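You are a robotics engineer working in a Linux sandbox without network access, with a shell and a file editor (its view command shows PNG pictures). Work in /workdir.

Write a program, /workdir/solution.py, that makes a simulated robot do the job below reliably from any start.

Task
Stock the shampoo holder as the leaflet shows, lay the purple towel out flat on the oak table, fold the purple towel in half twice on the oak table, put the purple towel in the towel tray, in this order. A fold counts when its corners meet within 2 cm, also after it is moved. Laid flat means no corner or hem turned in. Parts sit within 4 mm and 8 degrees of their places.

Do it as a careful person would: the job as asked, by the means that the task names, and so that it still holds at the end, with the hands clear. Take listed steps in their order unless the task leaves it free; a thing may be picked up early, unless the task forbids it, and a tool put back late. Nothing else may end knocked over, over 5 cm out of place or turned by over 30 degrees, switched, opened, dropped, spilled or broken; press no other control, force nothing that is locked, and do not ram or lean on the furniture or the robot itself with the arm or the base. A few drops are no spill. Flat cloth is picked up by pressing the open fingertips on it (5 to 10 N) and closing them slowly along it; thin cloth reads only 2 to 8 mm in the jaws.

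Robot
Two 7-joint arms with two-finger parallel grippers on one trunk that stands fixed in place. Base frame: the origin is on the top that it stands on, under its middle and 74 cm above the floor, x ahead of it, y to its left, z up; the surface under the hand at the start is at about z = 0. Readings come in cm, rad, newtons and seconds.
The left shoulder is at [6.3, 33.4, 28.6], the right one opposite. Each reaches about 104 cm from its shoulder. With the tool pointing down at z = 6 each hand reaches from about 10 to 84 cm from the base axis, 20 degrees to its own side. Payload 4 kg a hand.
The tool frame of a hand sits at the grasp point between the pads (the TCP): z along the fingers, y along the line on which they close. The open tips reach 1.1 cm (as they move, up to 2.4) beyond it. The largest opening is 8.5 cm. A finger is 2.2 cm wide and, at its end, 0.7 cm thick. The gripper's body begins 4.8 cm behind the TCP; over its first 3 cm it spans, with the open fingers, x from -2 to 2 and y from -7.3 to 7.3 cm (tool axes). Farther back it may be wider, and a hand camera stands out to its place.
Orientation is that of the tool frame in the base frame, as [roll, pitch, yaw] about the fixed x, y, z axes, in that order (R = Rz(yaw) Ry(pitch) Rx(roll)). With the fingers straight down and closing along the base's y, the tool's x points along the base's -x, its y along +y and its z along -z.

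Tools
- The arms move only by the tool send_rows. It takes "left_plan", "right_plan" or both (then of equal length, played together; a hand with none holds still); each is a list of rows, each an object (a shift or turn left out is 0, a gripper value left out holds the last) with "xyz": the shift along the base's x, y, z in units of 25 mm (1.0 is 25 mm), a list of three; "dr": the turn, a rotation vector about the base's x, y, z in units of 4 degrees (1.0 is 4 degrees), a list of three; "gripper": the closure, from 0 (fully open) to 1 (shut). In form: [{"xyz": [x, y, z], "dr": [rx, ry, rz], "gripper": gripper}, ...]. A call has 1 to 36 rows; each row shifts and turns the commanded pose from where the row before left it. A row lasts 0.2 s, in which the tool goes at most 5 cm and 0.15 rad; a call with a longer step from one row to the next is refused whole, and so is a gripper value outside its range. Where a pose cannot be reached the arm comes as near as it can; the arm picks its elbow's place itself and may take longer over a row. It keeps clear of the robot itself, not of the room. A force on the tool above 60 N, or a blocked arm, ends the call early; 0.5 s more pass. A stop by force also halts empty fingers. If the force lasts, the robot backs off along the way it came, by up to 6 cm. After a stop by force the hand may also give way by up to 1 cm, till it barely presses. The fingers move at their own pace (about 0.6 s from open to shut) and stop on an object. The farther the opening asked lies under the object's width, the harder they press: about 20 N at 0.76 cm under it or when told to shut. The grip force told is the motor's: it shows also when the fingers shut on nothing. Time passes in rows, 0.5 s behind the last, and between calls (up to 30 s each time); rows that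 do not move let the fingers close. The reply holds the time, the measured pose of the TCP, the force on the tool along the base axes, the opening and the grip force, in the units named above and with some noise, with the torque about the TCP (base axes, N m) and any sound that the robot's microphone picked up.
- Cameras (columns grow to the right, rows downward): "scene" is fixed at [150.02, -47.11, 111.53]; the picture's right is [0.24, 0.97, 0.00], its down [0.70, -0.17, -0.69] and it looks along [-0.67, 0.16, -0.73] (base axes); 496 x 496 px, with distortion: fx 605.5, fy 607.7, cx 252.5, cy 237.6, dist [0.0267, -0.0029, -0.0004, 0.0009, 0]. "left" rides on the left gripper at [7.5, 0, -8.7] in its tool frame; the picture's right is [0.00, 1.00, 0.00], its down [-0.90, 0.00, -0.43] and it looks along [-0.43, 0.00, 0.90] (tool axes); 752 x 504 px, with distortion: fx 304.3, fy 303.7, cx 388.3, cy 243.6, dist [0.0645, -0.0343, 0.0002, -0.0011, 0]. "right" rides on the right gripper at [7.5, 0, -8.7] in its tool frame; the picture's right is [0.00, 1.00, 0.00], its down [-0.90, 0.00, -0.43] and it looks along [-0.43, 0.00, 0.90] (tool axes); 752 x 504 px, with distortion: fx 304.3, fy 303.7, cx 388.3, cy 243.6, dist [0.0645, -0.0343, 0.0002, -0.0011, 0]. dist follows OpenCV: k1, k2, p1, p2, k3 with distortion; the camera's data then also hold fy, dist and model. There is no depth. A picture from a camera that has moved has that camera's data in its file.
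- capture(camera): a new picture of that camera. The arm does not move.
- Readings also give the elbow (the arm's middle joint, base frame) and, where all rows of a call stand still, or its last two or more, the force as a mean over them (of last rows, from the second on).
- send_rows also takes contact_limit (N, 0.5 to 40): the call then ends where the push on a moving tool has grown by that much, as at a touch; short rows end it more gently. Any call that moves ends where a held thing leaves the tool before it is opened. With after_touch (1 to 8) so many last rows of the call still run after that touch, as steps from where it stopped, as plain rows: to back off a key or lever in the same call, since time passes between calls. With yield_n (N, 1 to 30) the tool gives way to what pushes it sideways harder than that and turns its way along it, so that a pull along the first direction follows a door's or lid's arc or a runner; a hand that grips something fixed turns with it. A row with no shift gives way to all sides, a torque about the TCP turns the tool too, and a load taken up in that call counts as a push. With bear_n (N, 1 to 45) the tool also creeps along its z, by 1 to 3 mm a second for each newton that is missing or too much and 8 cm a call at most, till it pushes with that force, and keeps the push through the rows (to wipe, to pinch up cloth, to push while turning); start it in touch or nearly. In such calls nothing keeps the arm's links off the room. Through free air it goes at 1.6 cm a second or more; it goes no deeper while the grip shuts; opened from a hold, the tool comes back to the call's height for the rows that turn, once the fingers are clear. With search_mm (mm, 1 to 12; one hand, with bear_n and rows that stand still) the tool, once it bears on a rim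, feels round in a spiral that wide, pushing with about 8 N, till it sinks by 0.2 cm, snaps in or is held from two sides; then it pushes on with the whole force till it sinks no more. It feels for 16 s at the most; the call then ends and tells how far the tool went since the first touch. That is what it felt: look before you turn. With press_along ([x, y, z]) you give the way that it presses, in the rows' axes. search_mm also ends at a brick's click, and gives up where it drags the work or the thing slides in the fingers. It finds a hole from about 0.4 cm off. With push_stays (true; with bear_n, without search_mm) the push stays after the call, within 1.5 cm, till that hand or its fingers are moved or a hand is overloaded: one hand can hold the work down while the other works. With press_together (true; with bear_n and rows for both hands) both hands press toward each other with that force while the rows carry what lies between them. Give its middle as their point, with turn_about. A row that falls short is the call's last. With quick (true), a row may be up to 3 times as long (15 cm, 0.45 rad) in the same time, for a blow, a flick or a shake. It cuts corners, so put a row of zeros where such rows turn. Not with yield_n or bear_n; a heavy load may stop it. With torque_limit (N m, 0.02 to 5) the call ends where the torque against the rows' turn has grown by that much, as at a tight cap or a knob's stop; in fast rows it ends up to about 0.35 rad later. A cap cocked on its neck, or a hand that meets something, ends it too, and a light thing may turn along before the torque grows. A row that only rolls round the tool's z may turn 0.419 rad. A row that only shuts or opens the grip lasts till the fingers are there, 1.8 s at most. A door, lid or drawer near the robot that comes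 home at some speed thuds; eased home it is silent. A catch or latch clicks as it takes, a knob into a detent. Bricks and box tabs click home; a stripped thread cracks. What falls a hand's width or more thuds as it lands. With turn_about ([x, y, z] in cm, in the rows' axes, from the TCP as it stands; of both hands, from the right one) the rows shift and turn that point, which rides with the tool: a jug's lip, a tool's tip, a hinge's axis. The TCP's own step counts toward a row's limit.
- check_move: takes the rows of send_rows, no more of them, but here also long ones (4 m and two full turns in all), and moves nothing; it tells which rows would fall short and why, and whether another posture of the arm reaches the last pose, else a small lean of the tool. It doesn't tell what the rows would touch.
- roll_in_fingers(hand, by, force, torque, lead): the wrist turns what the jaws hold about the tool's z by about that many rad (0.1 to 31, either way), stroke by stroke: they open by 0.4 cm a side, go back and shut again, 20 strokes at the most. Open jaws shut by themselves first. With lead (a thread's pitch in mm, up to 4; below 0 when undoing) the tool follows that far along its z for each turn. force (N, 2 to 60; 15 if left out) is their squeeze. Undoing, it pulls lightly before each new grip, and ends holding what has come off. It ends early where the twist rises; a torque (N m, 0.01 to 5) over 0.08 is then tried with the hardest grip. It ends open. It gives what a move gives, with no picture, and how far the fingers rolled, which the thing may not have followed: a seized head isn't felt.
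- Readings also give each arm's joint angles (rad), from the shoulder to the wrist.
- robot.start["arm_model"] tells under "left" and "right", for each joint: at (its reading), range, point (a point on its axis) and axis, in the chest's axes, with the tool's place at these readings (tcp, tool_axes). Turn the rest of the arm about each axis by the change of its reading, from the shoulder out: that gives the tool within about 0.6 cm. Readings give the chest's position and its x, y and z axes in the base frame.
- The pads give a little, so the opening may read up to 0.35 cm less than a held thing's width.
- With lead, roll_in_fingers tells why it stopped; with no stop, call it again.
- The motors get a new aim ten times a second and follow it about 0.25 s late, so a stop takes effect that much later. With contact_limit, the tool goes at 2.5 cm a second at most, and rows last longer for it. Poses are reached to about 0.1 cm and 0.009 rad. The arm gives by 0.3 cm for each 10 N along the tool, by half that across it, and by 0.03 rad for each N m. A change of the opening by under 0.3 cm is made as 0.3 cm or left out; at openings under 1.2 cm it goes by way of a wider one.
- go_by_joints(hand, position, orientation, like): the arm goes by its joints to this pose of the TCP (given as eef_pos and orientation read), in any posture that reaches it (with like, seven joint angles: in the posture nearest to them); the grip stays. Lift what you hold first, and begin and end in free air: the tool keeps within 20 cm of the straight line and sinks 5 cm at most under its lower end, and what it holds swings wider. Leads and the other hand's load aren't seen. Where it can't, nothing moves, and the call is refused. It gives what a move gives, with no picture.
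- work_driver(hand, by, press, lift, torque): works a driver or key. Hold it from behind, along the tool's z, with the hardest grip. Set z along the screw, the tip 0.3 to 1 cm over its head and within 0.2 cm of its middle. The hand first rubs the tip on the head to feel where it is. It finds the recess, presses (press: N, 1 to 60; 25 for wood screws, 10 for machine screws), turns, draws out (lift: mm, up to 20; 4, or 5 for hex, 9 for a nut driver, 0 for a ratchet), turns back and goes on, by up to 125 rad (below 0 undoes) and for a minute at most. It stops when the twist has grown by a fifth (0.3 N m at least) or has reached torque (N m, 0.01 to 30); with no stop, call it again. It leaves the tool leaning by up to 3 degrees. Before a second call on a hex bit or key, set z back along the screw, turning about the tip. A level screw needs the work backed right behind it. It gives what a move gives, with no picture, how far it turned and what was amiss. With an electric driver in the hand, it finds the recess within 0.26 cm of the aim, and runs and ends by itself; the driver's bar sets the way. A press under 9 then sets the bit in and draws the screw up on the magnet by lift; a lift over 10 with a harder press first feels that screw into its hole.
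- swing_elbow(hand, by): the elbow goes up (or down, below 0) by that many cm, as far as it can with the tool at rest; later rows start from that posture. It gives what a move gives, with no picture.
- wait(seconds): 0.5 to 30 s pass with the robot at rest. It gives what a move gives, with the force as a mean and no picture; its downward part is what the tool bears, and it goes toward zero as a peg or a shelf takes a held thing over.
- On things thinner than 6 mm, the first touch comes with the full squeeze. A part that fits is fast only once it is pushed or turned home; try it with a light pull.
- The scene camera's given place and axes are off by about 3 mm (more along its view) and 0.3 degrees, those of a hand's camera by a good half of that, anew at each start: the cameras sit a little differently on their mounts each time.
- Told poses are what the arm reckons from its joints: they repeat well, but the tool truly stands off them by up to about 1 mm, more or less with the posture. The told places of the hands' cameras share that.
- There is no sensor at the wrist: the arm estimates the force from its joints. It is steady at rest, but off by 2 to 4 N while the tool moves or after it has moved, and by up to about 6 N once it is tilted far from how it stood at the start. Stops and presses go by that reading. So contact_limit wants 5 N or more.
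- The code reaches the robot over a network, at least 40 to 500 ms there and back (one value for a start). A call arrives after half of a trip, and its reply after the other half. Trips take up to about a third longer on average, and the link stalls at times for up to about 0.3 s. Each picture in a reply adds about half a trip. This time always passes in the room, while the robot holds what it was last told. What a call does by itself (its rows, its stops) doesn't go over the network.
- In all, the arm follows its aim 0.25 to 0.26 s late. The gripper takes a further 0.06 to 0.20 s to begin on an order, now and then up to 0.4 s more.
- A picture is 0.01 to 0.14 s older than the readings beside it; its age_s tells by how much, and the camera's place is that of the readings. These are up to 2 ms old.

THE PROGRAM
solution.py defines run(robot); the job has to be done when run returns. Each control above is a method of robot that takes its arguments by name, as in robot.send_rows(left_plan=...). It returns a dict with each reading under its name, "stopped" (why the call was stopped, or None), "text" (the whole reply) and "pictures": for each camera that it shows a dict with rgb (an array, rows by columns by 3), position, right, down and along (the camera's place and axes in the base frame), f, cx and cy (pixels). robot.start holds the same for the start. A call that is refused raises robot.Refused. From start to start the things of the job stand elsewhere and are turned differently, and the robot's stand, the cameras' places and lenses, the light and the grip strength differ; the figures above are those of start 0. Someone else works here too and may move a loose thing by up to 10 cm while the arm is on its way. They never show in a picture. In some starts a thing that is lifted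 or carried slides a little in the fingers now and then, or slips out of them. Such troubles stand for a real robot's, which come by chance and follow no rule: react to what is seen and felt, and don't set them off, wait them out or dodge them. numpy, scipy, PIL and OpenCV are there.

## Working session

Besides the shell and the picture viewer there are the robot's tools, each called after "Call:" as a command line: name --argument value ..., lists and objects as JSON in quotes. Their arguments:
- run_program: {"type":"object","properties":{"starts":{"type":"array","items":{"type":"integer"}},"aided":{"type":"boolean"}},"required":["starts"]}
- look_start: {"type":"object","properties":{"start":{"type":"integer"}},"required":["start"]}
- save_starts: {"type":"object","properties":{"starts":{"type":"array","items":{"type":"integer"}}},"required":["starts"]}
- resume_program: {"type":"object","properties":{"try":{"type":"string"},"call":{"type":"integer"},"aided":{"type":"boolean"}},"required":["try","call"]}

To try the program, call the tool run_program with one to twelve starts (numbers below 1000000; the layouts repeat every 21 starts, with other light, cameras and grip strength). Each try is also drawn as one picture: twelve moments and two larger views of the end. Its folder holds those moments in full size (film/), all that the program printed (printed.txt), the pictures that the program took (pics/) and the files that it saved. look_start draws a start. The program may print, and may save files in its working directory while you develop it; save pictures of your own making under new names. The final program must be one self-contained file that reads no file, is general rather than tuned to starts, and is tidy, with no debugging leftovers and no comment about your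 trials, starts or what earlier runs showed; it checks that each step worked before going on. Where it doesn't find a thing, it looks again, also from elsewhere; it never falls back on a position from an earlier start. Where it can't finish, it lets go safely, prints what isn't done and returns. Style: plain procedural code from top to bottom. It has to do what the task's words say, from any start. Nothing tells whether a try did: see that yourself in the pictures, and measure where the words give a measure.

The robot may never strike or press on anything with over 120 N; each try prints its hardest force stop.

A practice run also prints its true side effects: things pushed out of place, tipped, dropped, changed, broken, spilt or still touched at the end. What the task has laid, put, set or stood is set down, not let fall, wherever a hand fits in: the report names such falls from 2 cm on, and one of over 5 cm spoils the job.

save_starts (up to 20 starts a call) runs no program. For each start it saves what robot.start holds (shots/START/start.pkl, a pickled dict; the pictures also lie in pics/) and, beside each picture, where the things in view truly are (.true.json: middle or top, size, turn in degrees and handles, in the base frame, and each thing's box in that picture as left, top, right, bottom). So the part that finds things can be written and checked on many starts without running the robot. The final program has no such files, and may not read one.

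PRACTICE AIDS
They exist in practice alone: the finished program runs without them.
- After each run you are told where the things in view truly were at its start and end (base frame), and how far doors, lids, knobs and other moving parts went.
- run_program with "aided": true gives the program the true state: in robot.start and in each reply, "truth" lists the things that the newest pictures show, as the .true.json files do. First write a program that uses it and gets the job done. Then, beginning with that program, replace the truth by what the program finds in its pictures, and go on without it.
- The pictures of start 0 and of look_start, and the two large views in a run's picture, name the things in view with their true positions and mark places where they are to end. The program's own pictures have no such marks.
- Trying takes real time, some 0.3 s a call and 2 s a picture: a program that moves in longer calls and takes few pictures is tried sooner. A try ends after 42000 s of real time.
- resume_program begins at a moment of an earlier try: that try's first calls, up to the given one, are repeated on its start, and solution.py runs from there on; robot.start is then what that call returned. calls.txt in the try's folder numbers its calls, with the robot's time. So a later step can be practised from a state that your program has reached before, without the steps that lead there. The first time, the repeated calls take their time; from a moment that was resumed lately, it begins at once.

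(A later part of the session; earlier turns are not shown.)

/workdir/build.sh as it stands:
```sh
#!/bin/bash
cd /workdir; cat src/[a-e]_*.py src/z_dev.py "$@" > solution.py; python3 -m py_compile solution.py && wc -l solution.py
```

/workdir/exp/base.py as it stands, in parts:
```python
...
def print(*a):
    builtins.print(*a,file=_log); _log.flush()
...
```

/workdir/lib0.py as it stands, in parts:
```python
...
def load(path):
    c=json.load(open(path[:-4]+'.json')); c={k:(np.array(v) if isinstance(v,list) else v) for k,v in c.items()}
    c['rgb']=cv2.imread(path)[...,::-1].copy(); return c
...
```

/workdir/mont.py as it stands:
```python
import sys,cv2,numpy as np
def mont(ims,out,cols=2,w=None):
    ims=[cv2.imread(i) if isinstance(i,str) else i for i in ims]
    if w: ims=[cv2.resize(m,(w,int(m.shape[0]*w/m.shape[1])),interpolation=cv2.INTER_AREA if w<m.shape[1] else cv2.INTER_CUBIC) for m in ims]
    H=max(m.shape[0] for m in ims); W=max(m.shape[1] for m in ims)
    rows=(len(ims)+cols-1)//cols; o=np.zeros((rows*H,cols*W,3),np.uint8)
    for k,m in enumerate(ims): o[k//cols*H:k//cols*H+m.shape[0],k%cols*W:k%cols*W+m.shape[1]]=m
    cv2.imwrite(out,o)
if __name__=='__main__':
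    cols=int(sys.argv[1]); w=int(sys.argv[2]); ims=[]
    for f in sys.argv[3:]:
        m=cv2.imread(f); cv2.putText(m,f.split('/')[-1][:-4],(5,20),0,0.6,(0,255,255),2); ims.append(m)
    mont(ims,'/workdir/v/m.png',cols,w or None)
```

```bash
cd /workdir && cat exp/h4.py; cat res.py fm.py; python3 -c "
import json
t=json.load(open('start0/pics/000_scene.json')); print(t.keys())
"; ls shots/0/pics | head; python3 -c "
import json,glob
f=glob.glob('shots/0/pics/*scene*.true.json')[0]
for t in json.load(open(f)): print(t)
"
```

```text
import json
def corners_now():
    tt(); return np.array(TRUTH['purple towel']['own_corners'])
def offsets(C, lay, way):
    D = C[lay, :2] - C[lay[0], :2]
    side = normal(way) * np.sign(normal(way) @ (C.mean(0)[:2] - world['towel'][:2]))
    return r1(D[1:] @ way, 2), r1(D[1:] @ side, 2), r1(length(D[:, None] - D).max(), 2)
def rolled(p, tip, inward, roll):
    R = turned(-roll * at_height(normal(inward), 0.0)) @ p[1]
    return at_tip(tip, R), R
def spine_carry(outline, axis, side, P, lay):
    style = dict(CLAMP, width=P['width'], outside=0.7, step=P['step'], roll=0.35, depth=P['depth'], least=0.3, ending=0.0)
    edge = rim_point(outline, world['towel'][:2] + P['off'] * side, -axis)
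    start = held_point(edge, axis, style)[:2]; H = 22.3 - (P['width'] - 1.0)
    end = world['spread'][:2] - (H - 11 + 2) * axis; d = P['drag']
    tips = [at_height(start + s * axis, z) for s, z in ((0.5, 4.5), (H - 8, H - 4), (H - 3, H + 6))]
    tips += [at_height(end + s * axis, z) for s, z in ((H + d + 1.5, H + 6), (H + d - 0.5, H + 2), (H + d - 7, H - 3), (H - 7, H - 3.3), (3, 5.5), (0, 2.4))]
    plan = cheapest(plan_hands({h: [((edge, axis, bearing(axis) + f, style), tips, [bearing(axis) + f] * len(tips), 0.0) for f in (np.pi / 2, -np.pi / 2)]}) for h in HANDS)
    if plan[1] is None: raise Trouble('no plan')
    h = list(plan[1])[0]; R = plan[2][h][1:]
    R = [rolled(p, t, axis, r) for p, t, r in zip(R, tips, P['roll'] * np.array([0, 0, 0, 1, 1, 1, 1, 1, 0.5]))]
    rec = dict(P, axis=r1(axis, 3), side=r1(side, 3), hand=h, C=[r1(corners_now()[lay], 2)], w=[], lean=[])
    def mark():
        rec['C'].append(r1(corners_now()[lay], 2)); rec['w'].append(opening(h)); rec['lean'].append(r1(pose(h)[1][:2, 2] @ axis, 2))
    take_towel(*plan[1:]); mark()
    for a, b in ((0, 2), (2, 4), (4, 6), (6, 7), (7, 9)):
        carry_towel({h: R[a:b]}, P['pace'] if a > 2 else 2.0); mark()
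    release_towel([h], P['width'] + 0.5); mark(); rec['top'] = TRUTH['purple towel']['top_z']
    log('REC', json.dumps(rec))
    note_towel(np.r_[end + (H - 11) * axis, bearing(axis)], TOWEL / 2)
def run(robot):
    state.update(robot=robot, reading=robot.start, setbacks=0, aided=bool(robot.start.get('truth')))
    for t in robot.start.get('truth') or []: TRUTH[t['name']] = t
    pick = np.random.default_rng(int(abs(robot.start['pictures']['scene']['position'][0]) * 1e4))
    try:
        for h in HANDS: straighten(h, overhead(h, *SURVEY[0]))
        survey(); choose_spread(); state['lays'] = []; rounds = 0
        while state['reading']['clock'] < 720:
            try:
                outline = observe_towel(); corners = flat_corners(outline)
                if corners is None:
                    open_further(outline, min(0.12 * max(rounds - 2, 0), 0.7)); rounds += 1
                    continue
                rounds = 0; C0 = corners_now(); V['shear'] = pick.uniform(0.6, 1.3)
                plan = plan_first_fold(corners); perform(plan, 5.5); way = plan[3]
                outline = observe_towel(0.9); C1 = corners_now(); stage_of(outline, 0)
                top = [i for i in range(4) if length(C1[i] - C0[i]) > 10]
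                axis = direction(world['towel'][2]); axis *= np.sign(axis @ way)
                V['short2'] = pick.uniform(4.6, 5.6)
                perform(plan_second_fold(*[rim_point(outline, world['towel'][:2], end) for end in (-axis, axis)]), 6.5); w = state['laid']
                note_towel(world['towel'] + np.r_[TOWEL[0] / 4 * axis, 0], TOWEL / 2)
                outline = observe_towel(1.4); C = corners_now(); stage_of(outline, 1)
                moved = [i for i in range(4) if length(C[i] - C1[i]) > 15]
                if len(moved) != 2 or len(top) != 2 or len(set(moved) & set(top)) != 1: log('ODD'); continue
                lay = [[i for i in range(4) if (i in moved) == a and (i in top) == b][0] for a, b in ((0, 0), (0, 1), (1, 1), (1, 0))]
                before = offsets(C, lay, axis)
                log('FOLD', r1(V['shear'], 2), r1(V['short2'], 2), w, before)
                while before[2] < 7.5 and C[:, 2].max() < 3.3 and state['reading']['clock'] < 850:
                    axis = direction(world['towel'][2]); axis *= np.sign(axis @ (C.mean(0)[:2] - world['towel'][:2]))
                    side = normal(axis) * np.sign(normal(axis) @ (C.mean(0)[:2] - world['towel'][:2]))
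                    P = dict(width=pick.uniform(4.0, 7.5), step=pick.uniform(0.7, 1.9), depth=pick.uniform(-0.35, -0.1), off=pick.choice([0.0, 0.0, 2.0]), drag=pick.choice([0.0, 2.0, 5.0]),
                             roll=np.clip(pick.normal(0.12 * before[0][2], 0.25), -0.7, 0.5), pace=pick.choice([1.0, 2.0]))
                    spine_carry(outline, axis, side, {k: round(float(v), 2) for k, v in P.items()}, lay)
                    outline = observe_towel(1.4); C = corners_now(); stage_of(outline, 1)
                    axis = direction(world['towel'][2]); axis *= np.sign(axis @ (C.mean(0)[:2] - world['towel'][:2]))
                    before = offsets(C, lay, axis); log('AFTER', before)
            except Trouble as t:
                log('TROUBLE', t); set_towel_down()
    except Exception: log(traceback.format_exc())
# res.py RUN TIME main.py : builds solution.py with the program state of the last shot before TIME; prints the call to resume at
import sys,re,glob,pickle,base64,os
run,t=sys.argv[1],float(sys.argv[2]); d=glob.glob(f'runs/{run}*')[0]
for l in open(d+'/log.txt'):
    m=re.match(r'\[(\d+)\]\s+shot (\d+) \w+ call (\d+)',l)
    if m and int(m[1])<=t: n,c=int(m[2]),int(m[3])
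s=pickle.load(open(f'{d}/shot{n:03d}.pkl','rb'))
blob=base64.b64encode(pickle.dumps({k:s[k] for k in ('state','world','blocks','frames','stocked')})).decode()
open('/tmp/res_head.py','w').write(f'''
def restore(robot):
    import base64
    s = pickle.loads(base64.b64decode({blob!r}))
    state.update(s['state']); world.update(s['world']); blocks.update(s['blocks']); frames.update(s['frames']); stocked.update(s['stocked'])
    state.update(robot=robot, reading=robot.start, aided=True)
    call('wait', seconds=0.5)
''')
os.system('./build.sh /tmp/res_head.py '+' '.join(sys.argv[3:]))
calls=open(d+'/calls.txt').read().split('\n')
print('own count',c,'shot',n); print('\n'.join(l[:100] for l in calls if re.match(r'\s*(\d+)',l) and abs(float(re.search(r'([\d.]+) s',l)[1])-t)<2))
import sys,glob,cv2,os
from mont import mont
run=sys.argv[1]; cols=int(sys.argv[2]) if len(sys.argv)>2 else 4; ims=[]
d=glob.glob(f'runs/{run}*')[0]
for f in sorted(glob.glob(d+'/f[0-9]*.png')):
    m=cv2.imread(f); m=m[60:380,200:535] if len(sys.argv)>3 and m.shape[1]>600 else m[0:420,170:610] if m.shape[1]>600 else cv2.resize(m[130:410,90:383],(440,420))
    m=m.copy(); cv2.putText(m,f.split('/')[-1][:-4],(5,20),0,0.6,(0,255,255),2); ims.append(m)
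mont(ims,'v/m.png',cols,360)
os.system(f'grep -v -E "shot|>|elbow" {d}/log.txt | cut -c1-150')
dict_keys(['position', 'right', 'down', 'along', 'f', 'cx', 'cy', 'fy', 'dist', 'model', 'age_s'])
000_left.json
000_left.png
000_left.true.json
000_right.json
000_right.png
000_right.true.json
000_scene.json
000_scene.png
000_scene.true.json
time_s
things
```

```bash
cd /workdir && cat ca.py; python3 ca.py 033 2>&1 | cut -c1-220 | head -60
```

```text
import sys,glob,json,re,numpy as np
run=sys.argv[1]; R=[]
f=lambda v:' '.join(f'{x:+4.1f}' for x in v)
for d in sorted(glob.glob(f'runs/{run}_*')):
    k=0
    for l in open(d+'/log.txt'):
        if 'FOLD' in l: k=0; print(d[5:], l.strip()[:120])
        if 'TROUBLE' in l or 'Error' in l: print('   ',l.strip()[:100]) if len(sys.argv)>2 else 0
        if ' REC ' in l:
            r=json.loads(l.split(' REC ')[1]); C=np.array(r['C']); a=np.array(r['axis']); s=np.array(r['side'])
            D=C[:,1:]-C[:,:1]; al=D[...,:2]@a; sd=D[...,:2]@s
            print(f"  {k} w{r['width']:.1f} st{r['step']:.1f} o{r['off']:.0f} d{r['drag']:.0f} r{r['roll']:+.1f} p{r['pace']:.0f} jaw {r['w'][0]:.2f}>{r['w'][-1]:.2f} | part {f(al[2]-al[0])} z{C[2,3,2]:.0f} | hang {f(-D[3,:,2]-al[0])} z{C[3,0,2]:.0f} | end {f(al[-1]-al[0])} sd {f(sd[-1]-sd[0])} z {' '.join(f'{z:.1f}' for z in C[-1,:,2])} top {r['top']}")
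            k+=1
033_start0 [382] FOLD 0.79 4.91 [0.83] ([0.22, 0.09, -1.62], [0.2, 0.63, 0.27], 1.84)
  0 w6.0 st1.4 o2 d5 r-0.3 p1 jaw 1.39>6.53 | part +0.0 -0.1 -0.1 z2 | hang -1.1 -2.1 -3.1 z3 | end +1.4 +0.9 +0.7 sd +0.4 -2.0 -0.5 z 0.3 1.2 1.4 1.9 top 3.9
  1 w6.2 st1.2 o0 d2 r-0.1 p1 jaw 1.45>6.77 | part +0.1 -0.1 +0.3 z2 | hang -2.2 -3.1 -4.6 z4 | end +0.9 +1.1 +0.4 sd +0.0 +0.2 +0.6 z 0.5 0.8 1.3 1.8 top 3.9
  2 w5.2 st1.6 o0 d5 r-0.3 p2 jaw 1.48>5.76 | part +0.0 -0.1 -0.0 z1 | hang -3.1 -4.3 -5.0 z4 | end -1.4 -1.8 -2.1 sd +0.7 +1.4 +1.5 z 0.3 1.0 1.5 1.6 top 3.6
  3 w4.4 st1.2 o0 d5 r-0.4 p2 jaw 1.33>4.88 | part +0.3 +0.1 +2.6 z4 | hang -2.1 -4.0 -4.9 z6 | end +0.3 -0.9 -0.6 sd -0.1 +0.1 -1.0 z 0.3 0.8 1.5 1.4 top 3.6
  4 w5.2 st0.7 o0 d5 r-0.4 p2 jaw 1.39>5.71 | part -0.1 +0.0 -0.4 z1 | hang -0.9 -0.9 -1.5 z4 | end +0.1 +1.8 +1.5 sd -1.2 -1.8 -1.3 z 0.5 0.6 1.3 1.6 top 3.7
  5 w5.0 st1.0 o2 d5 r-0.1 p2 jaw 1.21>5.53 | part -0.1 -0.1 +0.0 z1 | hang -1.5 -2.8 -3.1 z4 | end -0.6 -0.3 +0.0 sd +0.6 +0.0 -0.1 z 0.5 1.0 1.4 1.6 top 3.4
  6 w4.3 st1.1 o0 d2 r-0.0 p2 jaw 1.12>4.88 | part -0.1 -0.3 +0.7 z2 | hang -1.7 -2.8 -3.2 z6 | end -1.0 -0.7 -1.3 sd +0.6 +0.1 -0.3 z 0.5 1.3 1.5 1.5 top 4.2
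  7 w5.5 st1.7 o2 d2 r+0.2 p2 jaw 1.28>6.00 | part -0.0 +0.0 -0.1 z2 | hang -1.1 -1.9 -2.8 z4 | end +0.3 +0.2 +0.0 sd +0.3 -1.0 -0.9 z 0.5 1.4 1.4 1.7 top 3.4
  8 w4.8 st1.2 o2 d0 r-0.1 p2 jaw 1.36>5.24 | part +0.1 -0.0 +0.4 z2 | hang -1.5 -1.6 -2.2 z5 | end +0.2 +0.9 +0.9 sd +0.3 -0.4 -0.7 z 0.4 1.4 1.4 1.5 top 3.6
  9 w6.3 st1.8 o2 d2 r-0.7 p2 jaw 1.39>6.92 | part -0.0 -0.1 +0.2 z2 | hang -1.8 -2.5 -2.7 z5 | end -0.6 -0.2 +0.2 sd +0.8 +1.1 +0.7 z 0.3 1.5 1.4 1.6 top 3.9
  10 w6.7 st1.6 o0 d0 r-0.3 p2 jaw 1.48>7.24 | part -0.1 +0.3 +0.5 z2 | hang -3.6 -3.3 -4.0 z3 | end -1.4 +0.9 +1.5 sd +2.2 +0.7 +0.5 z 0.3 1.2 1.3 1.6 top 4.0
  11 w6.3 st1.1 o0 d2 r-0.3 p1 jaw 1.45>6.89 | part +0.3 +0.3 +0.5 z2 | hang -1.6 -1.1 -2.6 z5 | end +0.4 +1.5 +1.4 sd -0.4 -2.7 -2.0 z 0.3 1.1 0.8 1.3 top 4.0
033_start1 [505] FOLD 0.8 4.66 [0.84] ([0.2, 1.5, -0.2], [-0.1, -0.29, -0.4], 1.7)
  0 w4.7 st1.9 o0 d5 r+0.4 p1 jaw 1.23>5.21 | part +0.1 -0.0 +0.2 z2 | hang -0.8 -2.2 -3.7 z5 | end +0.9 +0.0 -0.5 sd -0.3 -0.3 +1.3 z 0.3 0.7 1.5 2.2 top 3.7
  1 w5.8 st0.9 o2 d0 r+0.2 p2 jaw 1.01>6.27 | part -0.0 -0.1 -0.3 z2 | hang -2.6 -2.9 -4.2 z4 | end -0.2 +0.3 +1.0 sd +0.7 -1.0 -0.5 z 0.3 0.8 1.6 2.2 top 3.6
  2 w4.7 st1.2 o2 d0 r+0.1 p2 jaw 1.04>5.15 | part -0.0 +0.0 -0.4 z2 | hang -2.0 -2.4 -4.7 z5 | end +0.2 +0.3 -1.1 sd +0.4 +0.7 +1.1 z 0.3 0.8 1.6 1.6 top 3.5
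  3 w4.7 st1.1 o2 d5 r-0.3 p1 jaw 1.37>5.24 | part -0.0 -0.1 +0.4 z2 | hang -1.3 -1.8 -2.8 z6 | end -0.1 +0.1 -0.2 sd +0.4 +1.9 +1.6 z 0.3 0.7 1.2 0.7 top 3.2
  4 w4.2 st1.3 o0 d5 r-0.2 p2 jaw 1.37>4.68 | part +0.0 +0.0 +0.0 z1 | hang -1.3 -1.8 -2.7 z5 | end -0.3 -0.0 +0.0 sd -0.2 -0.3 -0.2 z 0.3 0.8 1.2 0.5 top 3.4
  5 w7.0 st0.7 o2 d5 r+0.3 p2 jaw 1.71>7.45 | part +0.2 +0.2 +0.6 z1 | hang -1.5 -1.6 -4.0 z6 | end +0.8 +1.4 +0.2 sd -0.3 -0.9 -1.0 z 0.3 0.6 1.0 0.8 top 3.4
  6 w6.3 st1.5 o2 d5 r+0.0 p2 jaw 1.60>6.83 | part +0.6 +0.9 +2.6 z1 | hang -6.5 -5.3 -7.2 z4 | end -4.9 -2.7 -2.6 sd +2.5 +2.0 +0.7 z 0.3 0.3 1.3 1.3 top 3.7
  7 w7.0 st0.8 o0 d2 r+0.0 p2 jaw 1.48>7.53 | part +0.0 +0.1 +0.6 z1 | hang -3.8 -4.1 -7.2 z3 | end -2.6 -0.0 -0.9 sd -0.8 -1.3 -1.5 z 0.3 0.3 0.8 1.5 top 4.0
  8 w5.8 st1.1 o0 d0 r-0.3 p2 jaw 1.48>6.33 | part +1.6 +0.6 +2.6 z4 | hang -0.8 -2.8 -4.4 z6 | end -0.6 +0.3 -0.2 sd -1.1 +0.9 -0.2 z 0.3 0.4 0.7 1.5 top 4.1
  9 w5.3 st1.1 o0 d5 r+0.0 p1 jaw 1.51>5.77 | part +1.9 +0.6 +2.5 z5 | hang -3.2 -4.6 -7.4 z8 | end -0.4 -1.2 -2.6 sd -1.9 +0.2 -1.8 z 0.3 0.3 1.4 2.1 top 5.5
033_start10 [461] FOLD 1.25 5.04 [0.76] ([0.69, 1.71, 0.93], [-0.49, -2.96, -3.7], 3.81)
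  0 w7.5 st1.0 o0 d2 r-0.2 p2 jaw 1.40>8.00 | part +0.0 -0.0 +0.3 z2 | hang -0.8 -1.8 -2.7 z5 | end +0.2 -0.4 -0.3 sd -0.9 -0.7 -0.6 z 0.6 1.8 1.4 2.8 top 3.3
  1 w7.3 st1.9 o0 d5 r-0.1 p2 jaw 1.44>7.76 | part +0.0 +0.2 +0.8 z3 | hang -1.4 -1.8 -2.5 z5 | end -0.4 -0.2 +0.3 sd -0.1 -0.0 +0.8 z 0.6 1.6 1.4 2.7 top 4.5
  2 w4.3 st1.6 o0 d0 r+0.3 p2 jaw 1.08>4.76 | part +0.2 +0.3 -0.3 z2 | hang -0.2 -1.1 -2.8 z6 | end +1.1 +1.0 -0.1 sd -1.2 -1.6 -1.7 z 0.6 1.8 1.4 2.7 top 4.0
  3 w6.0 st1.0 o2 d2 r-0.2 p2 jaw 1.00>6.44 | part -0.1 -0.1 -0.1 z2 | hang -2.2 -2.9 -3.5 z4 | end -1.0 -0.6 -0.8 sd +1.8 -0.1 +0.2 z 0.6 1.8 1.4 2.6 top 3.8
  4 w7.2 st1.0 o0 d0 r+0.2 p1 jaw 1.28>7.76 | part +0.1 +0.1 +0.4 z2 | hang -1.3 -2.3 -3.4 z5 | end -0.4 -1.0 -1.1 sd +0.7 +0.2 +0.8 z 0.5 1.8 1.8 2.5 top 3.7
  5 w6.2 st1.2 o2 d0 r-0.1 p1 jaw 1.12>6.76 | part -0.1 +0.2 -0.0 z2 | hang -1.5 -3.3 -4.3 z3 | end -0.8 -1.9 -1.7 sd -0.0 +0.4 -0.4 z 0.5 1.8 1.5 2.6 top 4.3
  6 w7.3 st1.0 o0 d2 r-0.2 p2 jaw 1.20>7.84 | part -0.1 +1.0 +2.0 z2 | hang -1.5 -2.5 -2.8 z4 | end -0.5 -0.5 -0.1 sd +0.3 +0.8 +1.1 z 0.5 1.8 1.4 2.6 top 4.1
  7 w6.5 st0.9 o2 d5 r-0.1 p2 jaw 1.36>7.04 | part +0.1 +0.5 +1.4 z2 | hang -1.5 -3.3 -2.9 z4 | end -0.1 -1.2 +0.6 sd +0.6 +1.7 +1.2 z 0.4 1.9 1.4 2.5 top 4.3
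  8 w7.4 st1.6 o2 d2 r+0.1 p1 jaw 1.20>7.92 | part +0.1 +0.1 +0.1 z2 | hang -2.9 -4.4 -5.7 z6 | end -1.6 -2.0 -2.4 sd +0.6 +1.0 +0.7 z 0.6 1.7 1.7 2.7 top 3.8
  9 w6.1 st1.2 o0 d2 r-0.0 p2 jaw 1.12>6.60 | part -0.5 +0.2 +0.6 z2 | hang -0.4 -2.4 -3.4 z2 | end +0.7 +0.2 +0.3 sd -0.7 +0.5 +0.5 z 0.5 1.2 1.7 2.8 top 4.2
  10 w4.1 st1.3 o0 d5 r-0.1 p1 jaw 1.24>4.64 | part +0.2 +0.4 +0.7 z2 | hang -0.7 -1.9 -3.7 z6 | end +0.6 +1.7 +1.2 sd +0.3 +0.6 +0.7 z 0.3 0.9 1.5 2.6 top 3.8
  11 w5.0 st0.9 o0 d5 r+0.1 p2 jaw 1.08>5.48 | part -0.2 -0.1 -0.0 z2 | hang -0.8 -2.7 -3.7 z3 | end +3.2 +2.3 +1.8 sd -0.9 -1.1 -0.3 z 0.3 1.3 1.4 2.5 top 3.5
  12 w4.7 st0.8 o2 d0 r+0.2 p1 jaw 0.76>5.20 | part +0.1 -0.0 -0.5 z2 | hang -2.0 -2.3 -4.8 z6 | end -1.4 -1.6 -3.1 sd -0.8 -1.8 -0.1 z 1.2 1.9 1.4 2.6 top 6.3
033_start12 [356] FOLD 0.92 5.15 [0.73] ([1.19, 1.55, 0.21], [-0.12, -1.57, -1.83], 2.2)
  0 w6.8 st1.2 o0 d5 r-0.3 p2 jaw 1.40>7.31 | part -0.1 +0.0 +0.4 z2 | hang -1.4 -2.2 -3.0 z5 | end +0.0 +0.7 +0.3 sd +0.4 +0.5 +1.0 z 0.3 1.2 1.1 2.1 top 3.7
  1 w4.8 st1.7 o0 d0 r+0.3 p2 jaw 0.95>5.35 | part -0.2 -0.1 +0.3 z2 | hang -1.5 -2.8 -3.4 z4 | end +0.2 +0.9 +0.9 sd -1.3 -1.5 -0.3 z 0.3 0.8 0.5 2.0 top 3.6
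  2 w4.8 st1.4 o0 d5 r+0.0 p2 jaw 0.87>5.29 | part +0.0 +0.0 -0.2 z2 | hang -1.7 -3.2 -4.1 z4 | end -0.5 -1.4 -1.6 sd +0.2 -0.5 -0.1 z 0.3 1.3 1.1 2.0 top 3.3
  3 w6.6 st0.8 o0 d5 r-0.1 p1 jaw 1.04>7.08 | part -0.0 -0.0 +0.4 z2 | hang -3.4 -4.1 -4.3 z3 | end -2.2 -1.8 -1.3 sd +1.8 +1.6 +1.1 z 0.3 1.5 1.3 2.1 top 4.0
  4 w6.9 st1.6 o0 d5 r+0.3 p2 jaw 1.32>7.45 | part +0.1 -0.1 +0.2 z2 | hang -2.9 -4.4 -5.3 z2 | end -0.6 -1.5 -1.4 sd +1.9 +1.9 +2.4 z 0.3 1.4 1.3 1.9 top 4.1
  5 w4.7 st1.0 o0 d0 r-0.1 p2 jaw 1.15>5.12 | part +0.0 +0.0 +0.1 z2 | hang -0.8 -1.9 -2.6 z3 | end +0.9 +2.0 +1.7 sd -1.0 -0.8 -0.1 z 0.3 1.1 1.1 1.8 top 3.9
  6 w5.8 st1.2 o0 d0 r-0.1 p2 jaw 1.12>6.27 | part +0.0 -0.1 +0.1 z2 | hang -0.7 -2.8 -2.9 z4 | end +2.0 +0.3 +0.6 sd -1.4 -1.0 -1.4 z 0.3 1.1 1.3 1.9 top 3.3
  7 w5.0 st1.6 o0 d5 r-0.1 p1 jaw 0.95>5.52 | part +0.0 +0.0 +0.2 z2 | hang -1.6 -1.9 -2.8 z5 | end +0.1 +0.4 +0.1 sd -0.6 -0.7 -0.5 z 0.3 1.3 1.3 1.9 top 4.1
  8 w4.6 st1.4 o0 d0 r-0.2 p2 jaw 0.95>5.12 | part +0.1 -0.0 +0.2 z2 | hang -1.5 -1.9 -2.3 z5 | end -0.8 -0.6 -0.5 sd -0.2 -0.8 -0.7 z 0.3 1.5 1.3 1.9 top 3.4
  9 w5.1 st1.1 o2 d0 r-0.1 p1 jaw 0.95>5.63 | part +0.0 +0.0 +0.2 z2 | hang -1.0 -1.4 -2.2 z5 | end +1.3 +2.0 +1.8 sd -0.2 -0.9 -1.2 z 0.3 1.2 1.0 1.8 top 3.3
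  10 w4.7 st1.7 o0 d0 r-0.3 p2 jaw 1.09>5.21 | part +0.1 +0.2 +0.2 z2 | hang -0.2 -1.3 -1.7 z6 | end +1.3 +1.1 +1.2 sd -1.3 -1.5 -1.4 z 0.3 0.8 0.8 1.8 top 3.1
  11 w4.1 st1.9 o0 d5 r-0.0 p1 jaw 1.09>4.65 | part +0.1 +0.1 +0.5 z2 | hang -1.4 -2.3 -2.7 z7 | end +1.0 +0.9 +1.3 sd -0.7 +0.1 -0.2 z 0.3 0.8 0.5 1.4 top 3.2
  12 w5.6 st1.3 o2 d2 r+0.5 p2 jaw 0.95>6.05 | part +0.1 +0.2 +0.2 z1 | hang -2.3 -3.6 -5.7 z7 | end +0.9 +0.8 -0.4 sd +0.1 +1.7 +1.9 z 0.3 0.6 0.7 1.4 top 4.1
  13 w4.2 st1.7 o0 d0 r+0.5 p2 jaw 1.09>4.68 | part -0.0 -0.0 +0.2 z1 | hang -2.8 -3.6 -3.8 z7 | end +0.4 -0.3 +0.1 sd -0.3 -1.1 -1.4 z 0.3 0.9 0.8 1.4 top 3.2
  14 w6.2 st1.8 o0 d2 r+0.3 p1 jaw 1.20>6.75 | part +0.1 -0.0 +0.2 z1 | hang -1.9 -2.7 -3.2 z7 | end +0.6 +0.7 +0.7 sd -1.4 -1.6 -1.7 z 0.3 0.9 0.8 1.6 top 3.0
033_start13 [286] FOLD 0.84 5.05 [0.76] ([0.7, 1.6, 1.39], [-0.21, 0.17, -0.72], 1.61)
  0 w5.0 st1.4 o0 d0 r+0.4 p1 jaw 1.29>5.45 | part +0.0 -0.1 +0.0 z2 | hang -1.1 -2.1 -3.5 z4 | end -0.1 +0.2 -0.9 sd -0.6 -2.0 -1.2 z 0.3 1.3 1.7 2.7 top 3.9
  1 w6.8 st1.2 o0 d2 r+0.0 p1 jaw 1.20>7.31 | part -0.0 -0.1 +0.2 z2 | hang -1.6 -4.3 -5.0 z3 | end -1.0 -1.5 -1.7 sd +0.5 +2.0 +2.3 z 0.3 1.0 1.6 2.6 top 4.2
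  2 w4.1 st1.3 o2 d2 r-0.1 p1 jaw 1.13>4.65 | part +0.0 +0.0 +0.3 z2 | hang -1.2 -2.1 -2.9 z5 | end -0.6 +0.2 -0.1 sd +0.3 -1.3 -0.9 z 0.3 1.3 1.3 2.7 top 4.2
  3 w6.3 st1.1 o2 d5 r-0.0 p2 jaw 1.31>6.83 | part -0.0 +0.1 +0.4 z2 | hang -1.5 -1.9 -2.4 z5 | end -0.8 +0.0 +0.2 sd -1.0 -1.4 -1.7 z 0.3 1.3 0.7 2.6 top 5.1
  4 w6.8 st1.4 o0 d2 r+0.1 p2 jaw 1.31>7.25 | part +0.4 +0.2 +1.0 z2 | hang -2.1 -2.6 -3.1 z6 | end -0.8 +0.1 +0.0 sd +1.3 +0.6 +0.8 z 0.3 1.4 0.8 2.6 top 4.8
```

```bash
cd /workdir && for r in 030 036 038 041 044; do echo == $r; grep -v -E "shot|>|elbow" runs/${r}*/log.txt | cut -c1-130 | head -24; done; cat exp/k14.py
```

```text
== 030
[294] towel [37.31, 29.32, 1.46] [22.31, 13.51] area 0.252 1 T [[42.2, 17.4, 0.8], [42.8, 17.8, 0.3], [42.4, 18.8, 2.1], [42.3, 17
start        along [0.5, 0.5, -0.9] side [-0.6, -0.5, -0.5] z [0.3, 0.8, 1.5, 2.1] max 1.4 top 3.4 w [8.51, 5.52]
press        along [0.5, 0.5, -0.9] side [-0.6, -0.5, -0.5] z [0.3, 0.9, 1.5, 2.1] max 1.4 top 3.4 w [7.59, 8.51]
gap5.5       along [0.4, 0.5, -1.1] side [-0.8, -0.6, -0.4] z [0.3, 0.9, 1.4, 2.8] max 1.6 top 5.0 w [5.36, 8.51]
gap3.5       along [0.5, 0.6, -1.9] side [-1.0, -0.9, 0.1] z [0.3, 0.9, 1.5, 5.0] max 2.7 top 6.0 w [3.4, 8.51]
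gap0         along [0.2, -0.3, -5.4] side [-0.7, -0.0, 1.3] z [0.3, 0.8, 3.5, 6.3] max 5.9 top 6.3 w [1.84, 8.51]
[319] lean [-0.06, -0.56, -0.83] [-0.11, -0.99]
lift         along [-0.8, -2.5, -7.4] side [1.9, 3.1, 4.3] z [2.5, 6.2, 8.7, 9.1] max 8.6 top 10.2 w [1.56, 8.51]
down         along [-2.7, -5.0, -7.7] side [2.2, 3.3, 3.0] z [12.3, 18.8, 21.0, 20.6] max 8.3 top 21.0 w [1.13, 8.51]
laid         along [-2.2, -2.1, -3.9] side [1.4, 0.3, -0.4] z [0.3, 4.0, 8.4, 9.1] max 3.9 top 9.1 w [1.08, 8.51]
open1        along [-2.5, -2.9, -4.7] side [1.2, 0.7, -0.4] z [0.5, 5.0, 8.5, 9.4] max 4.7 top 9.4 w [2.6, 8.51]
open2        along [-3.7, -4.8, -7.8] side [1.1, -0.1, -1.8] z [0.4, 6.2, 8.8, 8.8] max 8.1 top 8.8 w [6.49, 8.51]
away1        along [-3.6, -5.8, -9.5] side [1.7, -0.8, -2.6] z [0.3, 6.8, 9.1, 8.0] max 9.8 top 9.1 w [6.49, 8.51]
away2        along [-3.8, -6.1, -9.8] side [1.6, -0.8, -2.6] z [0.3, 6.8, 9.0, 7.6] max 10.1 top 9.0 w [6.49, 8.51]
== 036
[294] towel [37.36, 29.33, 1.46] [22.3, 13.45] area 0.252 1 T [[42.2, 17.4, 0.8], [42.8, 17.8, 0.3], [42.4, 18.8, 2.1], [42.3, 17.
start        along [0.5, 0.5, -0.9] side [-0.6, -0.5, -0.5] z [0.3, 0.8, 1.5, 2.1] max 1.4 top 3.4 w [8.51, 5.52]
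[301] [-0.9, -1.6, 4.4]
pressed      along [0.4, 0.5, -0.9] side [-0.6, -0.5, -0.5] z [0.3, 0.5, 1.0, 1.1] max 1.4 top 2.9 w [8.51, 5.52]
[305] [-1.6, -1.8, 13.2]
shut         along [0.5, 0.5, -0.9] side [-0.6, -0.0, -0.3] z [0.2, 0.4, 0.6, 0.8] max 1.4 top 5.3 w [2.05, 5.52]
up           along [0.4, 0.5, -0.9] side [-0.4, 0.3, -0.0] z [11.6, 13.4, 13.5, 13.8] max 1.4 top 18.4 w [1.96, 5.52]
[309] [41.4, 30.8, 11.3] [41.5, 26.9, 17.0]
over         along [0.2, 0.2, -1.2] side [-0.4, 0.2, -0.0] z [11.8, 13.8, 13.9, 14.0] max 1.5 top 18.6 w [1.84, 5.52]
[317] [71.3, 45.2, 11.0] [67.8, 44.9, 17.3]
half         along [0.3, 0.2, -1.1] side [-0.5, 0.1, -0.1] z [4.5, 6.4, 6.6, 6.7] max 1.5 top 11.2 w [1.84, 5.52]
low          along [0.6, 0.5, -0.8] side [0.0, 0.6, 0.4] z [0.6, 2.5, 2.6, 2.7] max 1.5 top 7.3 w [1.84, 5.52]
[326] [-3.4, -3.7, 10.3]
down         along [0.9, 0.8, -0.5] side [-1.1, -0.6, -0.8] z [0.7, 1.1, 1.3, 1.4] max 1.4 top 5.9 w [1.84, 5.52]
[330] [0.2, -6.4, 4.6]
open         along [0.9, 1.0, -0.6] side [-1.1, -0.6, -0.6] z [0.7, 1.1, 1.3, 1.0] max 1.6 top 5.4 w [8.51, 5.52]
free         along [1.0, 1.1, 0.0] side [-1.1, -0.3, -0.1] z [0.7, 1.4, 1.5, 1.9] max 1.5 top 5.9 w [8.51, 5.52]
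[340] towel [64.57, 43.55, 0.14] [21.27, 14.14] area 0.21 1 T [[55.6, 40.5, 1.4], [56.6, 39.4, 0.7], [56.6, 39.5, 1.9], [55.5, 39.
end          along [0.8, 1.0, -0.0] side [-1.2, -0.5, -0.1] z [0.7, 1.4, 1.5, 1.9] max 1.5 top 5.9 w [8.51, 5.52]
end          along [0.8, 1.0, -0.0] side [-1.2, -0.5, -0.1] z [0.7, 1.4, 1.5, 1.9] max 1.5 top 5.9 w [8.51, 5.52]
== 038
[294] towel [37.36, 29.33, 1.46] [22.3, 13.45] area 0.252 1 T [[42.2, 17.4, 0.8], [42.8, 17.8, 0.3], [42.4, 18.8, 2.1], [42.3, 17.
start        along [0.5, 0.5, -0.9] side [-0.6, -0.5, -0.5] z [0.3, 0.8, 1.5, 2.1] max 1.4 top 3.4 w [8.51, 5.52]
[302] [0.2, 2.2, 7.3]
pressed      along [0.5, 0.6, -0.9] side [-0.6, -0.4, -0.6] z [0.3, 0.6, 1.1, 1.2] max 1.5 top 3.1 w [6.33, 5.52]
[305] [-3.5, -0.5, 12.8]
shut         along [0.4, 0.5, -0.9] side [-0.7, -0.6, -0.6] z [0.2, 0.5, 1.0, 1.0] max 1.4 top 4.0 w [1.84, 5.52]
up           along [0.4, 0.4, -1.1] side [-0.2, 0.4, 0.5] z [11.9, 13.7, 14.4, 14.7] max 1.6 top 17.9 w [1.68, 5.52]
[310] [41.1, 31.6, 10.9] [41.1, 28.5, 18.0]
over         along [0.0, -1.0, -2.3] side [0.0, -0.2, 0.1] z [13.2, 15.0, 15.9, 16.2] max 2.3 top 19.4 w [1.52, 5.52]
[318] [72.5, 46.5, 11.2] [70.3, 46.5, 19.3]
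half         along [-0.0, -0.9, -2.3] side [0.4, 0.3, 0.6] z [3.5, 5.6, 6.5, 6.8] max 2.4 top 10.1 w [1.52, 5.52]
low          along [1.3, 0.3, -1.0] side [3.7, 3.6, 3.9] z [0.7, 1.6, 2.5, 2.8] max 4.0 top 6.1 w [1.56, 5.52]
[328] [-0.8, -10.9, 14.4]
down         along [1.3, 0.2, -1.1] side [3.6, 3.2, 3.3] z [0.6, 0.7, 1.5, 1.7] max 3.8 top 4.7 w [1.56, 5.52]
[332] [-0.6, -8.0, 14.0]
open         along [1.3, 0.1, -1.1] side [3.6, 3.2, 3.3] z [0.6, 0.7, 1.4, 1.5] max 3.8 top 6.2 w [7.59, 5.52]
free         along [1.0, 0.3, -1.2] side [4.3, 4.6, 4.2] z [0.8, 1.5, 3.5, 3.8] max 4.6 top 6.6 w [7.91, 5.52]
[340] towel [65.96, 45.79, 3.07] [21.18, 13.89] area 0.228 1 T [[56.9, 39.7, 1.5], [57.9, 44.0, 0.8], [59.1, 39.8, 3.8], [57.6, 39
end          along [0.7, -0.0, -1.5] side [4.4, 4.6, 4.1] z [0.8, 1.5, 3.5, 3.8] max 4.6 top 6.6 w [8.51, 5.52]
end          along [0.7, -0.0, -1.5] side [4.4, 4.6, 4.1] z [0.8, 1.5, 3.5, 3.8] max 4.6 top 6.6 w [8.51, 5.52]
== 041
[294] towel [37.36, 29.33, 1.46] [22.3, 13.45] area 0.252 1 T [[42.2, 17.4, 0.8], [42.8, 17.8, 0.3], [42.4, 18.8, 2.1], [42.3, 17.
start        along [0.5, 0.5, -0.9] side [-0.6, -0.5, -0.5] z [0.3, 0.8, 1.5, 2.1] max 1.4 top 3.4 w [8.51, 5.52]
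[302] [0.2, 1.2, 6.5]
pressed      along [0.4, 0.4, -1.1] side [-0.6, -0.4, -0.3] z [0.3, 0.8, 1.3, 1.7] max 1.5 top 3.2 w [7.52, 5.52]
[306] [-3.1, -1.2, 8.1]
shut         along [0.5, 0.3, -1.1] side [-0.6, -0.1, -0.2] z [0.3, 0.7, 1.2, 1.1] max 1.6 top 4.4 w [2.21, 5.52]
up           along [0.3, 0.2, -1.2] side [0.7, 1.4, 1.4] z [10.5, 12.8, 13.2, 13.5] max 1.8 top 17.7 w [2.12, 5.52]
[310] [41.7, 31.2, 10.9] [41.8, 27.8, 17.0]
over         along [-0.2, -0.4, -1.8] side [0.7, 1.1, 1.2] z [11.6, 14.1, 15.0, 15.0] max 2.2 top 19.3 w [1.56, 5.52]
[317] [71.4, 45.5, 11.6] [68.8, 45.4, 18.4]
half         along [-0.2, -0.4, -1.9] side [0.8, 1.2, 1.3] z [3.6, 6.1, 7.0, 7.1] max 2.3 top 11.4 w [1.56, 5.52]
low          along [0.3, 0.1, -1.4] side [1.3, 1.8, 1.9] z [0.7, 2.7, 3.6, 3.7] max 2.4 top 8.0 w [1.56, 5.52]
lower        along [0.5, 0.3, -0.9] side [-0.1, -0.4, -0.5] z [0.7, 1.6, 2.2, 2.1] max 1.5 top 6.1 w [1.52, 5.52]
[327] [-0.8, -3.3, 11.9]
down         along [0.5, 0.3, -0.8] side [0.0, -0.3, -0.5] z [0.7, 1.6, 2.0, 1.7] max 1.4 top 5.6 w [1.52, 5.52]
[331] [-1.2, -7.3, 10.9]
open         along [0.5, 0.2, -1.0] side [0.2, 0.0, 0.2] z [0.7, 1.4, 2.0, 1.4] max 1.5 top 5.0 w [8.56, 5.52]
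free         along [0.6, 0.6, -0.5] side [0.3, 0.5, 0.5] z [0.7, 1.9, 2.5, 2.8] max 1.1 top 5.5 w [8.51, 5.52]
[340] towel [66.47, 43.58, 3.13] [19.79, 14.49] area 0.21 1 T [[57.6, 38.9, 1.9], [58.2, 39.2, 0.7], [58.7, 38.7, 2.8], [57.6, 38.
end          along [0.6, 0.6, -0.5] side [0.3, 0.5, 0.5] z [0.7, 1.9, 2.5, 2.8] max 1.1 top 5.5 w [8.51, 5.52]
end          along [0.6, 0.6, -0.5] side [0.3, 0.5, 0.5] z [0.7, 1.9, 2.5, 2.8] max 1.1 top 5.5 w [8.51, 5.52]
== 044
[294] towel [37.36, 29.33, 1.46] [22.3, 13.45] area 0.252 1 T [[42.2, 17.4, 0.8], [42.8, 17.8, 0.3], [42.4, 18.8, 2.1], [42.3, 17.
start        along [0.5, 0.5, -0.9] side [-0.6, -0.5, -0.5] z [0.3, 0.8, 1.5, 2.1] max 1.4 top 3.4 w [8.51, 5.52]
[301] [0.9, -1.9, 8.0]
shut         along [0.5, 0.4, -1.5] side [-0.6, -0.1, 0.6] z [0.3, 0.8, 1.3, 1.9] max 2.3 top 5.6 w [2.0, 8.51]
3.5          along [0.6, 0.4, -1.0] side [-0.6, 0.0, 0.2] z [0.3, 0.7, 1.0, 1.5] max 1.8 top 7.0 w [1.89, 8.51]
5.5          along [0.6, 0.7, -0.8] side [0.8, 1.3, 1.5] z [0.7, 2.7, 3.2, 3.8] max 1.7 top 9.5 w [1.89, 8.51]
7.5          along [0.5, 0.7, -0.8] side [0.6, 1.1, 1.3] z [2.7, 4.7, 5.2, 5.9] max 1.5 top 11.5 w [1.89, 8.51]
7.5t         along [-0.2, -0.3, -2.1] side [0.6, 1.3, 1.9] z [6.0, 8.2, 8.7, 8.9] max 2.8 top 13.7 w [1.89, 8.51]
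10t          along [-0.3, -0.4, -2.1] side [0.6, 1.3, 1.9] z [8.6, 10.7, 11.2, 11.4] max 2.8 top 16.2 w [1.84, 8.51]
5t           along [-0.2, -0.4, -2.0] side [0.5, 1.2, 1.6] z [3.6, 5.8, 6.3, 6.4] max 2.5 top 11.3 w [1.84, 8.51]
3t           along [-0.1, -0.3, -1.9] side [0.9, 1.7, 1.9] z [1.4, 3.8, 4.3, 4.4] max 2.7 top 9.3 w [1.84, 8.51]
W0, IN, MARGIN, Z = 6.0, 4.5, 2.0, 0.9
def run(robot):
    try:
        outline = begin(robot); axis, side = state['axis'], state['side']; c = world['towel'][:2].copy(); A = 'left'
        flank = rim_point(outline, c + 7 * axis, side); end = rim_point(outline, flank - IN * side, axis); R0 = tool(bearing(-side))
        def ruck(g, z, end=end, axis=axis, R=R0, roll=0.0):
            g = max(g, 1.8); R = turned(-roll * at_height(normal(axis), 0.0)) @ R
            return at_tip(at_height(end - (MARGIN + g / 2) * axis, z), R, g), R
        park('right'); travel(A, ruck(W0, 8.0), W0); move({A: [ruck(W0, 2.8)]}, 1.5); f0 = force(A)
        move({A: [ruck(W0, Z)]}, 0.4); log(r1(force(A) - f0)); report('pressed')
        gaps = np.r_[np.arange(W0 - 0.5, 0, -0.5), 0, 0]; rows(A, [ruck(g, Z) for g in gaps], gaps); log(r1(force(A) - f0)); snap('shut', [A])
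        move({A: [ruck(0, 6.0, end - axis), ruck(0, 15.0, end - 8 * axis), ruck(0, 22.0, end - 13 * axis)]}, 1.5); snap('up', [A]); log(TRUTH['purple towel']['centre'], r1(pose(A)[0]))
        tray = world['tray']; axis2 = -direction(tray[2] + np.pi / 2) * np.sign(direction(tray[2] + np.pi / 2)[0]); spin = turned(wrap(bearing(axis2) - bearing(axis)) * UP)
        side2 = spin[:2, :2] @ side; end2 = tray[:2] + (11.0 - (W0 - 1.8)) * axis2 + 1.0 * side2
        there = lambda g, z, s=0, roll=0.0: ruck(g, z, end2 + s * axis2, axis2, spin @ R0, roll)
        move({A: [there(0, 22.0, -16)]}, 2.0); state['axis'], state['side'] = axis2, side2; snap('over', ['scene']); log(TRUTH['purple towel']['centre'], r1(pose(A)[0]))
        move({A: [there(0, 17, -15), there(0, 10, -4), there(0, 6.0, 1.5, 0.3)]}, 1.2); snap('half', [A])
        move({A: [there(0, 3.2, 0.8, 0.3)]}, 0.6); snap('low', [A])
        move({A: [there(0, Z + 0.8, 0)]}, 0.5); log(r1(force(A) - f0)); snap('down', [A])
        gaps = np.r_[np.arange(2.0, W0 + 0.6, 0.5)]; rows(A, [there(g, Z + 0.8 + 0.15 * (g - 2), g - 1.8) for g in gaps], gaps); log(r1(force(A) - f0)); snap('open', [A])
        move({A: [there(gaps[-1], 9.0, gaps[-1] - 1.8)]}, 1.0); snap('free', [A]); finish(A); snap('end', [A])
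    except Exception: log(traceback.format_exc())
```

```bash
cd /workdir && python3 fm.py 045 5; cat exp/k13.py; ls exp
```

```text
[294] towel [37.36, 29.33, 1.46] [22.3, 13.45] area 0.252 1 T [[42.2, 17.4, 0.8], [42.8, 17.8, 0.3], [42.4, 18.8, 2.1], [42.3, 17.4, 1.5]] open 0.27 t
start        along [0.5, 0.5, -0.9] side [-0.6, -0.5, -0.5] z [0.3, 0.8, 1.5, 2.1] max 1.4 top 3.4 w [8.51, 5.52]
[294] left 5.5 [[-0.39, 0.18], [-0.2, 0.0], [-0.0, 0.0], [-0.0, 0.0], [-0.0, 0.0], [-0.0, 0.0], [-0.0, -0.2], [-0.0, -0.39]]
[298] pinch left [30.7, 27.1] [0.99, -0.11] tilt -0.39 shift -0.45 1.0
[306]    shut True -0.25 1.29 [-2.6, -1.0, 10.8]
shut         along [0.5, 0.5, -0.9] side [-0.6, -0.5, -0.2] z [0.3, 0.8, 1.4, 2.0] max 1.4 top 5.2 w [1.29, 5.52]
lift         along [1.8, 1.7, 0.5] side [2.3, 3.2, 4.1] z [0.6, 3.9, 4.4, 4.3] max 4.1 top 14.5 w [1.15, 5.52]
up           along [1.7, 1.6, 0.3] side [2.9, 4.0, 5.0] z [5.9, 8.9, 9.7, 9.5] max 5.0 top 19.6 w [1.15, 5.52]
touch        along [1.5, 1.5, 0.1] side [2.9, 3.9, 4.8] z [2.1, 5.1, 5.9, 5.7] max 4.9 top 15.8 w [1.15, 5.52]
low          along [1.6, 1.3, 0.4] side [0.1, 0.7, 2.0] z [0.3, 0.7, 0.9, 1.1] max 2.2 top 10.8 w [1.15, 5.52]
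down         along [1.7, 1.3, 0.1] side [0.2, 0.8, 1.7] z [0.3, 0.7, 1.1, 2.0] max 2.2 top 8.5 w [1.15, 5.52]
[319]    laid [1.15] T [[49.0, 21.1, 0.7], [49.0, 22.8, 0.3], [50.7, 22.5, 2.0], [49.6, 21.4, 1.1]] open 0.17 top 8.5 gaps 01:1.7 32:1.6 03:0.7 12:1.7
free         along [1.7, 1.3, 0.4] side [-0.1, 0.6, 1.5] z [0.3, 0.8, 1.2, 1.7] max 2.0 top 6.8 w [6.99, 5.52]
[325] towel [48.7, 31.84, 1.0] [18.56, 14.38] area 0.218 1 T [[48.6, 20.4, 0.8], [48.9, 22.1, 0.3], [50.3, 21.5, 1.7], [49.3, 20.7, 1.2]] open 0.22 to
end          along [1.7, 1.3, 0.4] side [-0.1, 0.6, 1.5] z [0.3, 0.8, 1.2, 1.7] max 2.0 top 6.8 w [8.51, 5.52]
BACK = 8.0
def run(robot):
    try:
        outline = begin(robot); axis, side = state['axis'], state['side']; c = world['towel'][:2].copy()
        end = rim_point(outline, c, axis); back = rim_point(outline, end - BACK * axis, -side)
        style = dict(CLAMP, width=7.0, outside=0.7, step=0.9, roll=0.2, least=0.3, ending=-0.4)
        start = held_point(back, side, style)[:2]; to = start + np.array([9.0, 6.0])
        tips = [at_height(start + s * side, z) for s, z in ((0.5, 4.0), (3.5, 9.0), (5, 14))] + [at_height(to + s * side, z) for s, z in ((9, 14), (8, 10), (2.5, 4.5), (0, 1.8))]
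        plan = cheapest(plan_hands({h: [((back, side, bearing(side) + f, style), tips, [bearing(side) + f] * len(tips), 0.0) for f in (np.pi / 2, -np.pi / 2)]}) for h in HANDS)
        h = list(plan[1])[0]; R = plan[2][h]; log(h, r1(plan[0]), [r1(p[1][:2, 2] @ np.array([axis, side]).T, 2) for p in R])
        take_towel(*plan[1:]); snap('shut', [h])
        move({h: R[1:3]}, 1.5); snap('lift', [h]); move({h: R[3:5]}, 2.0); snap('up', [h, 'scene'])
        move({h: R[5:6]}, 1.0); report('touch'); move({h: R[6:7]}, 1.0); snap('low', [h]); move({h: R[7:8]}, 1.0); snap('down', [h])
        release_towel([h], 7.0); snap('free', [h]); note_towel(world['towel'] + (9, 6, 0), TOWEL / 2); observe_towel(1.4); snap('end', [h, 'scene'])
    except Exception: log(traceback.format_exc())
base.py
e1.py
e10.py
e11.py
e2.py
e3.py
e4.py
e5.py
e6.py
e7.py
e8.py
e9.py
h1.py
h2.py
h3.py
h4.py
k0.py
k1.py
k10.py
k11.py
k12.py
k13.py
k14.py
k2.py
k3.py
k4.py
k5.py
k6.py
k7.py
k8.py
k9.py
p1.py
s1.py
s2.py
s3.py
t1.py
```

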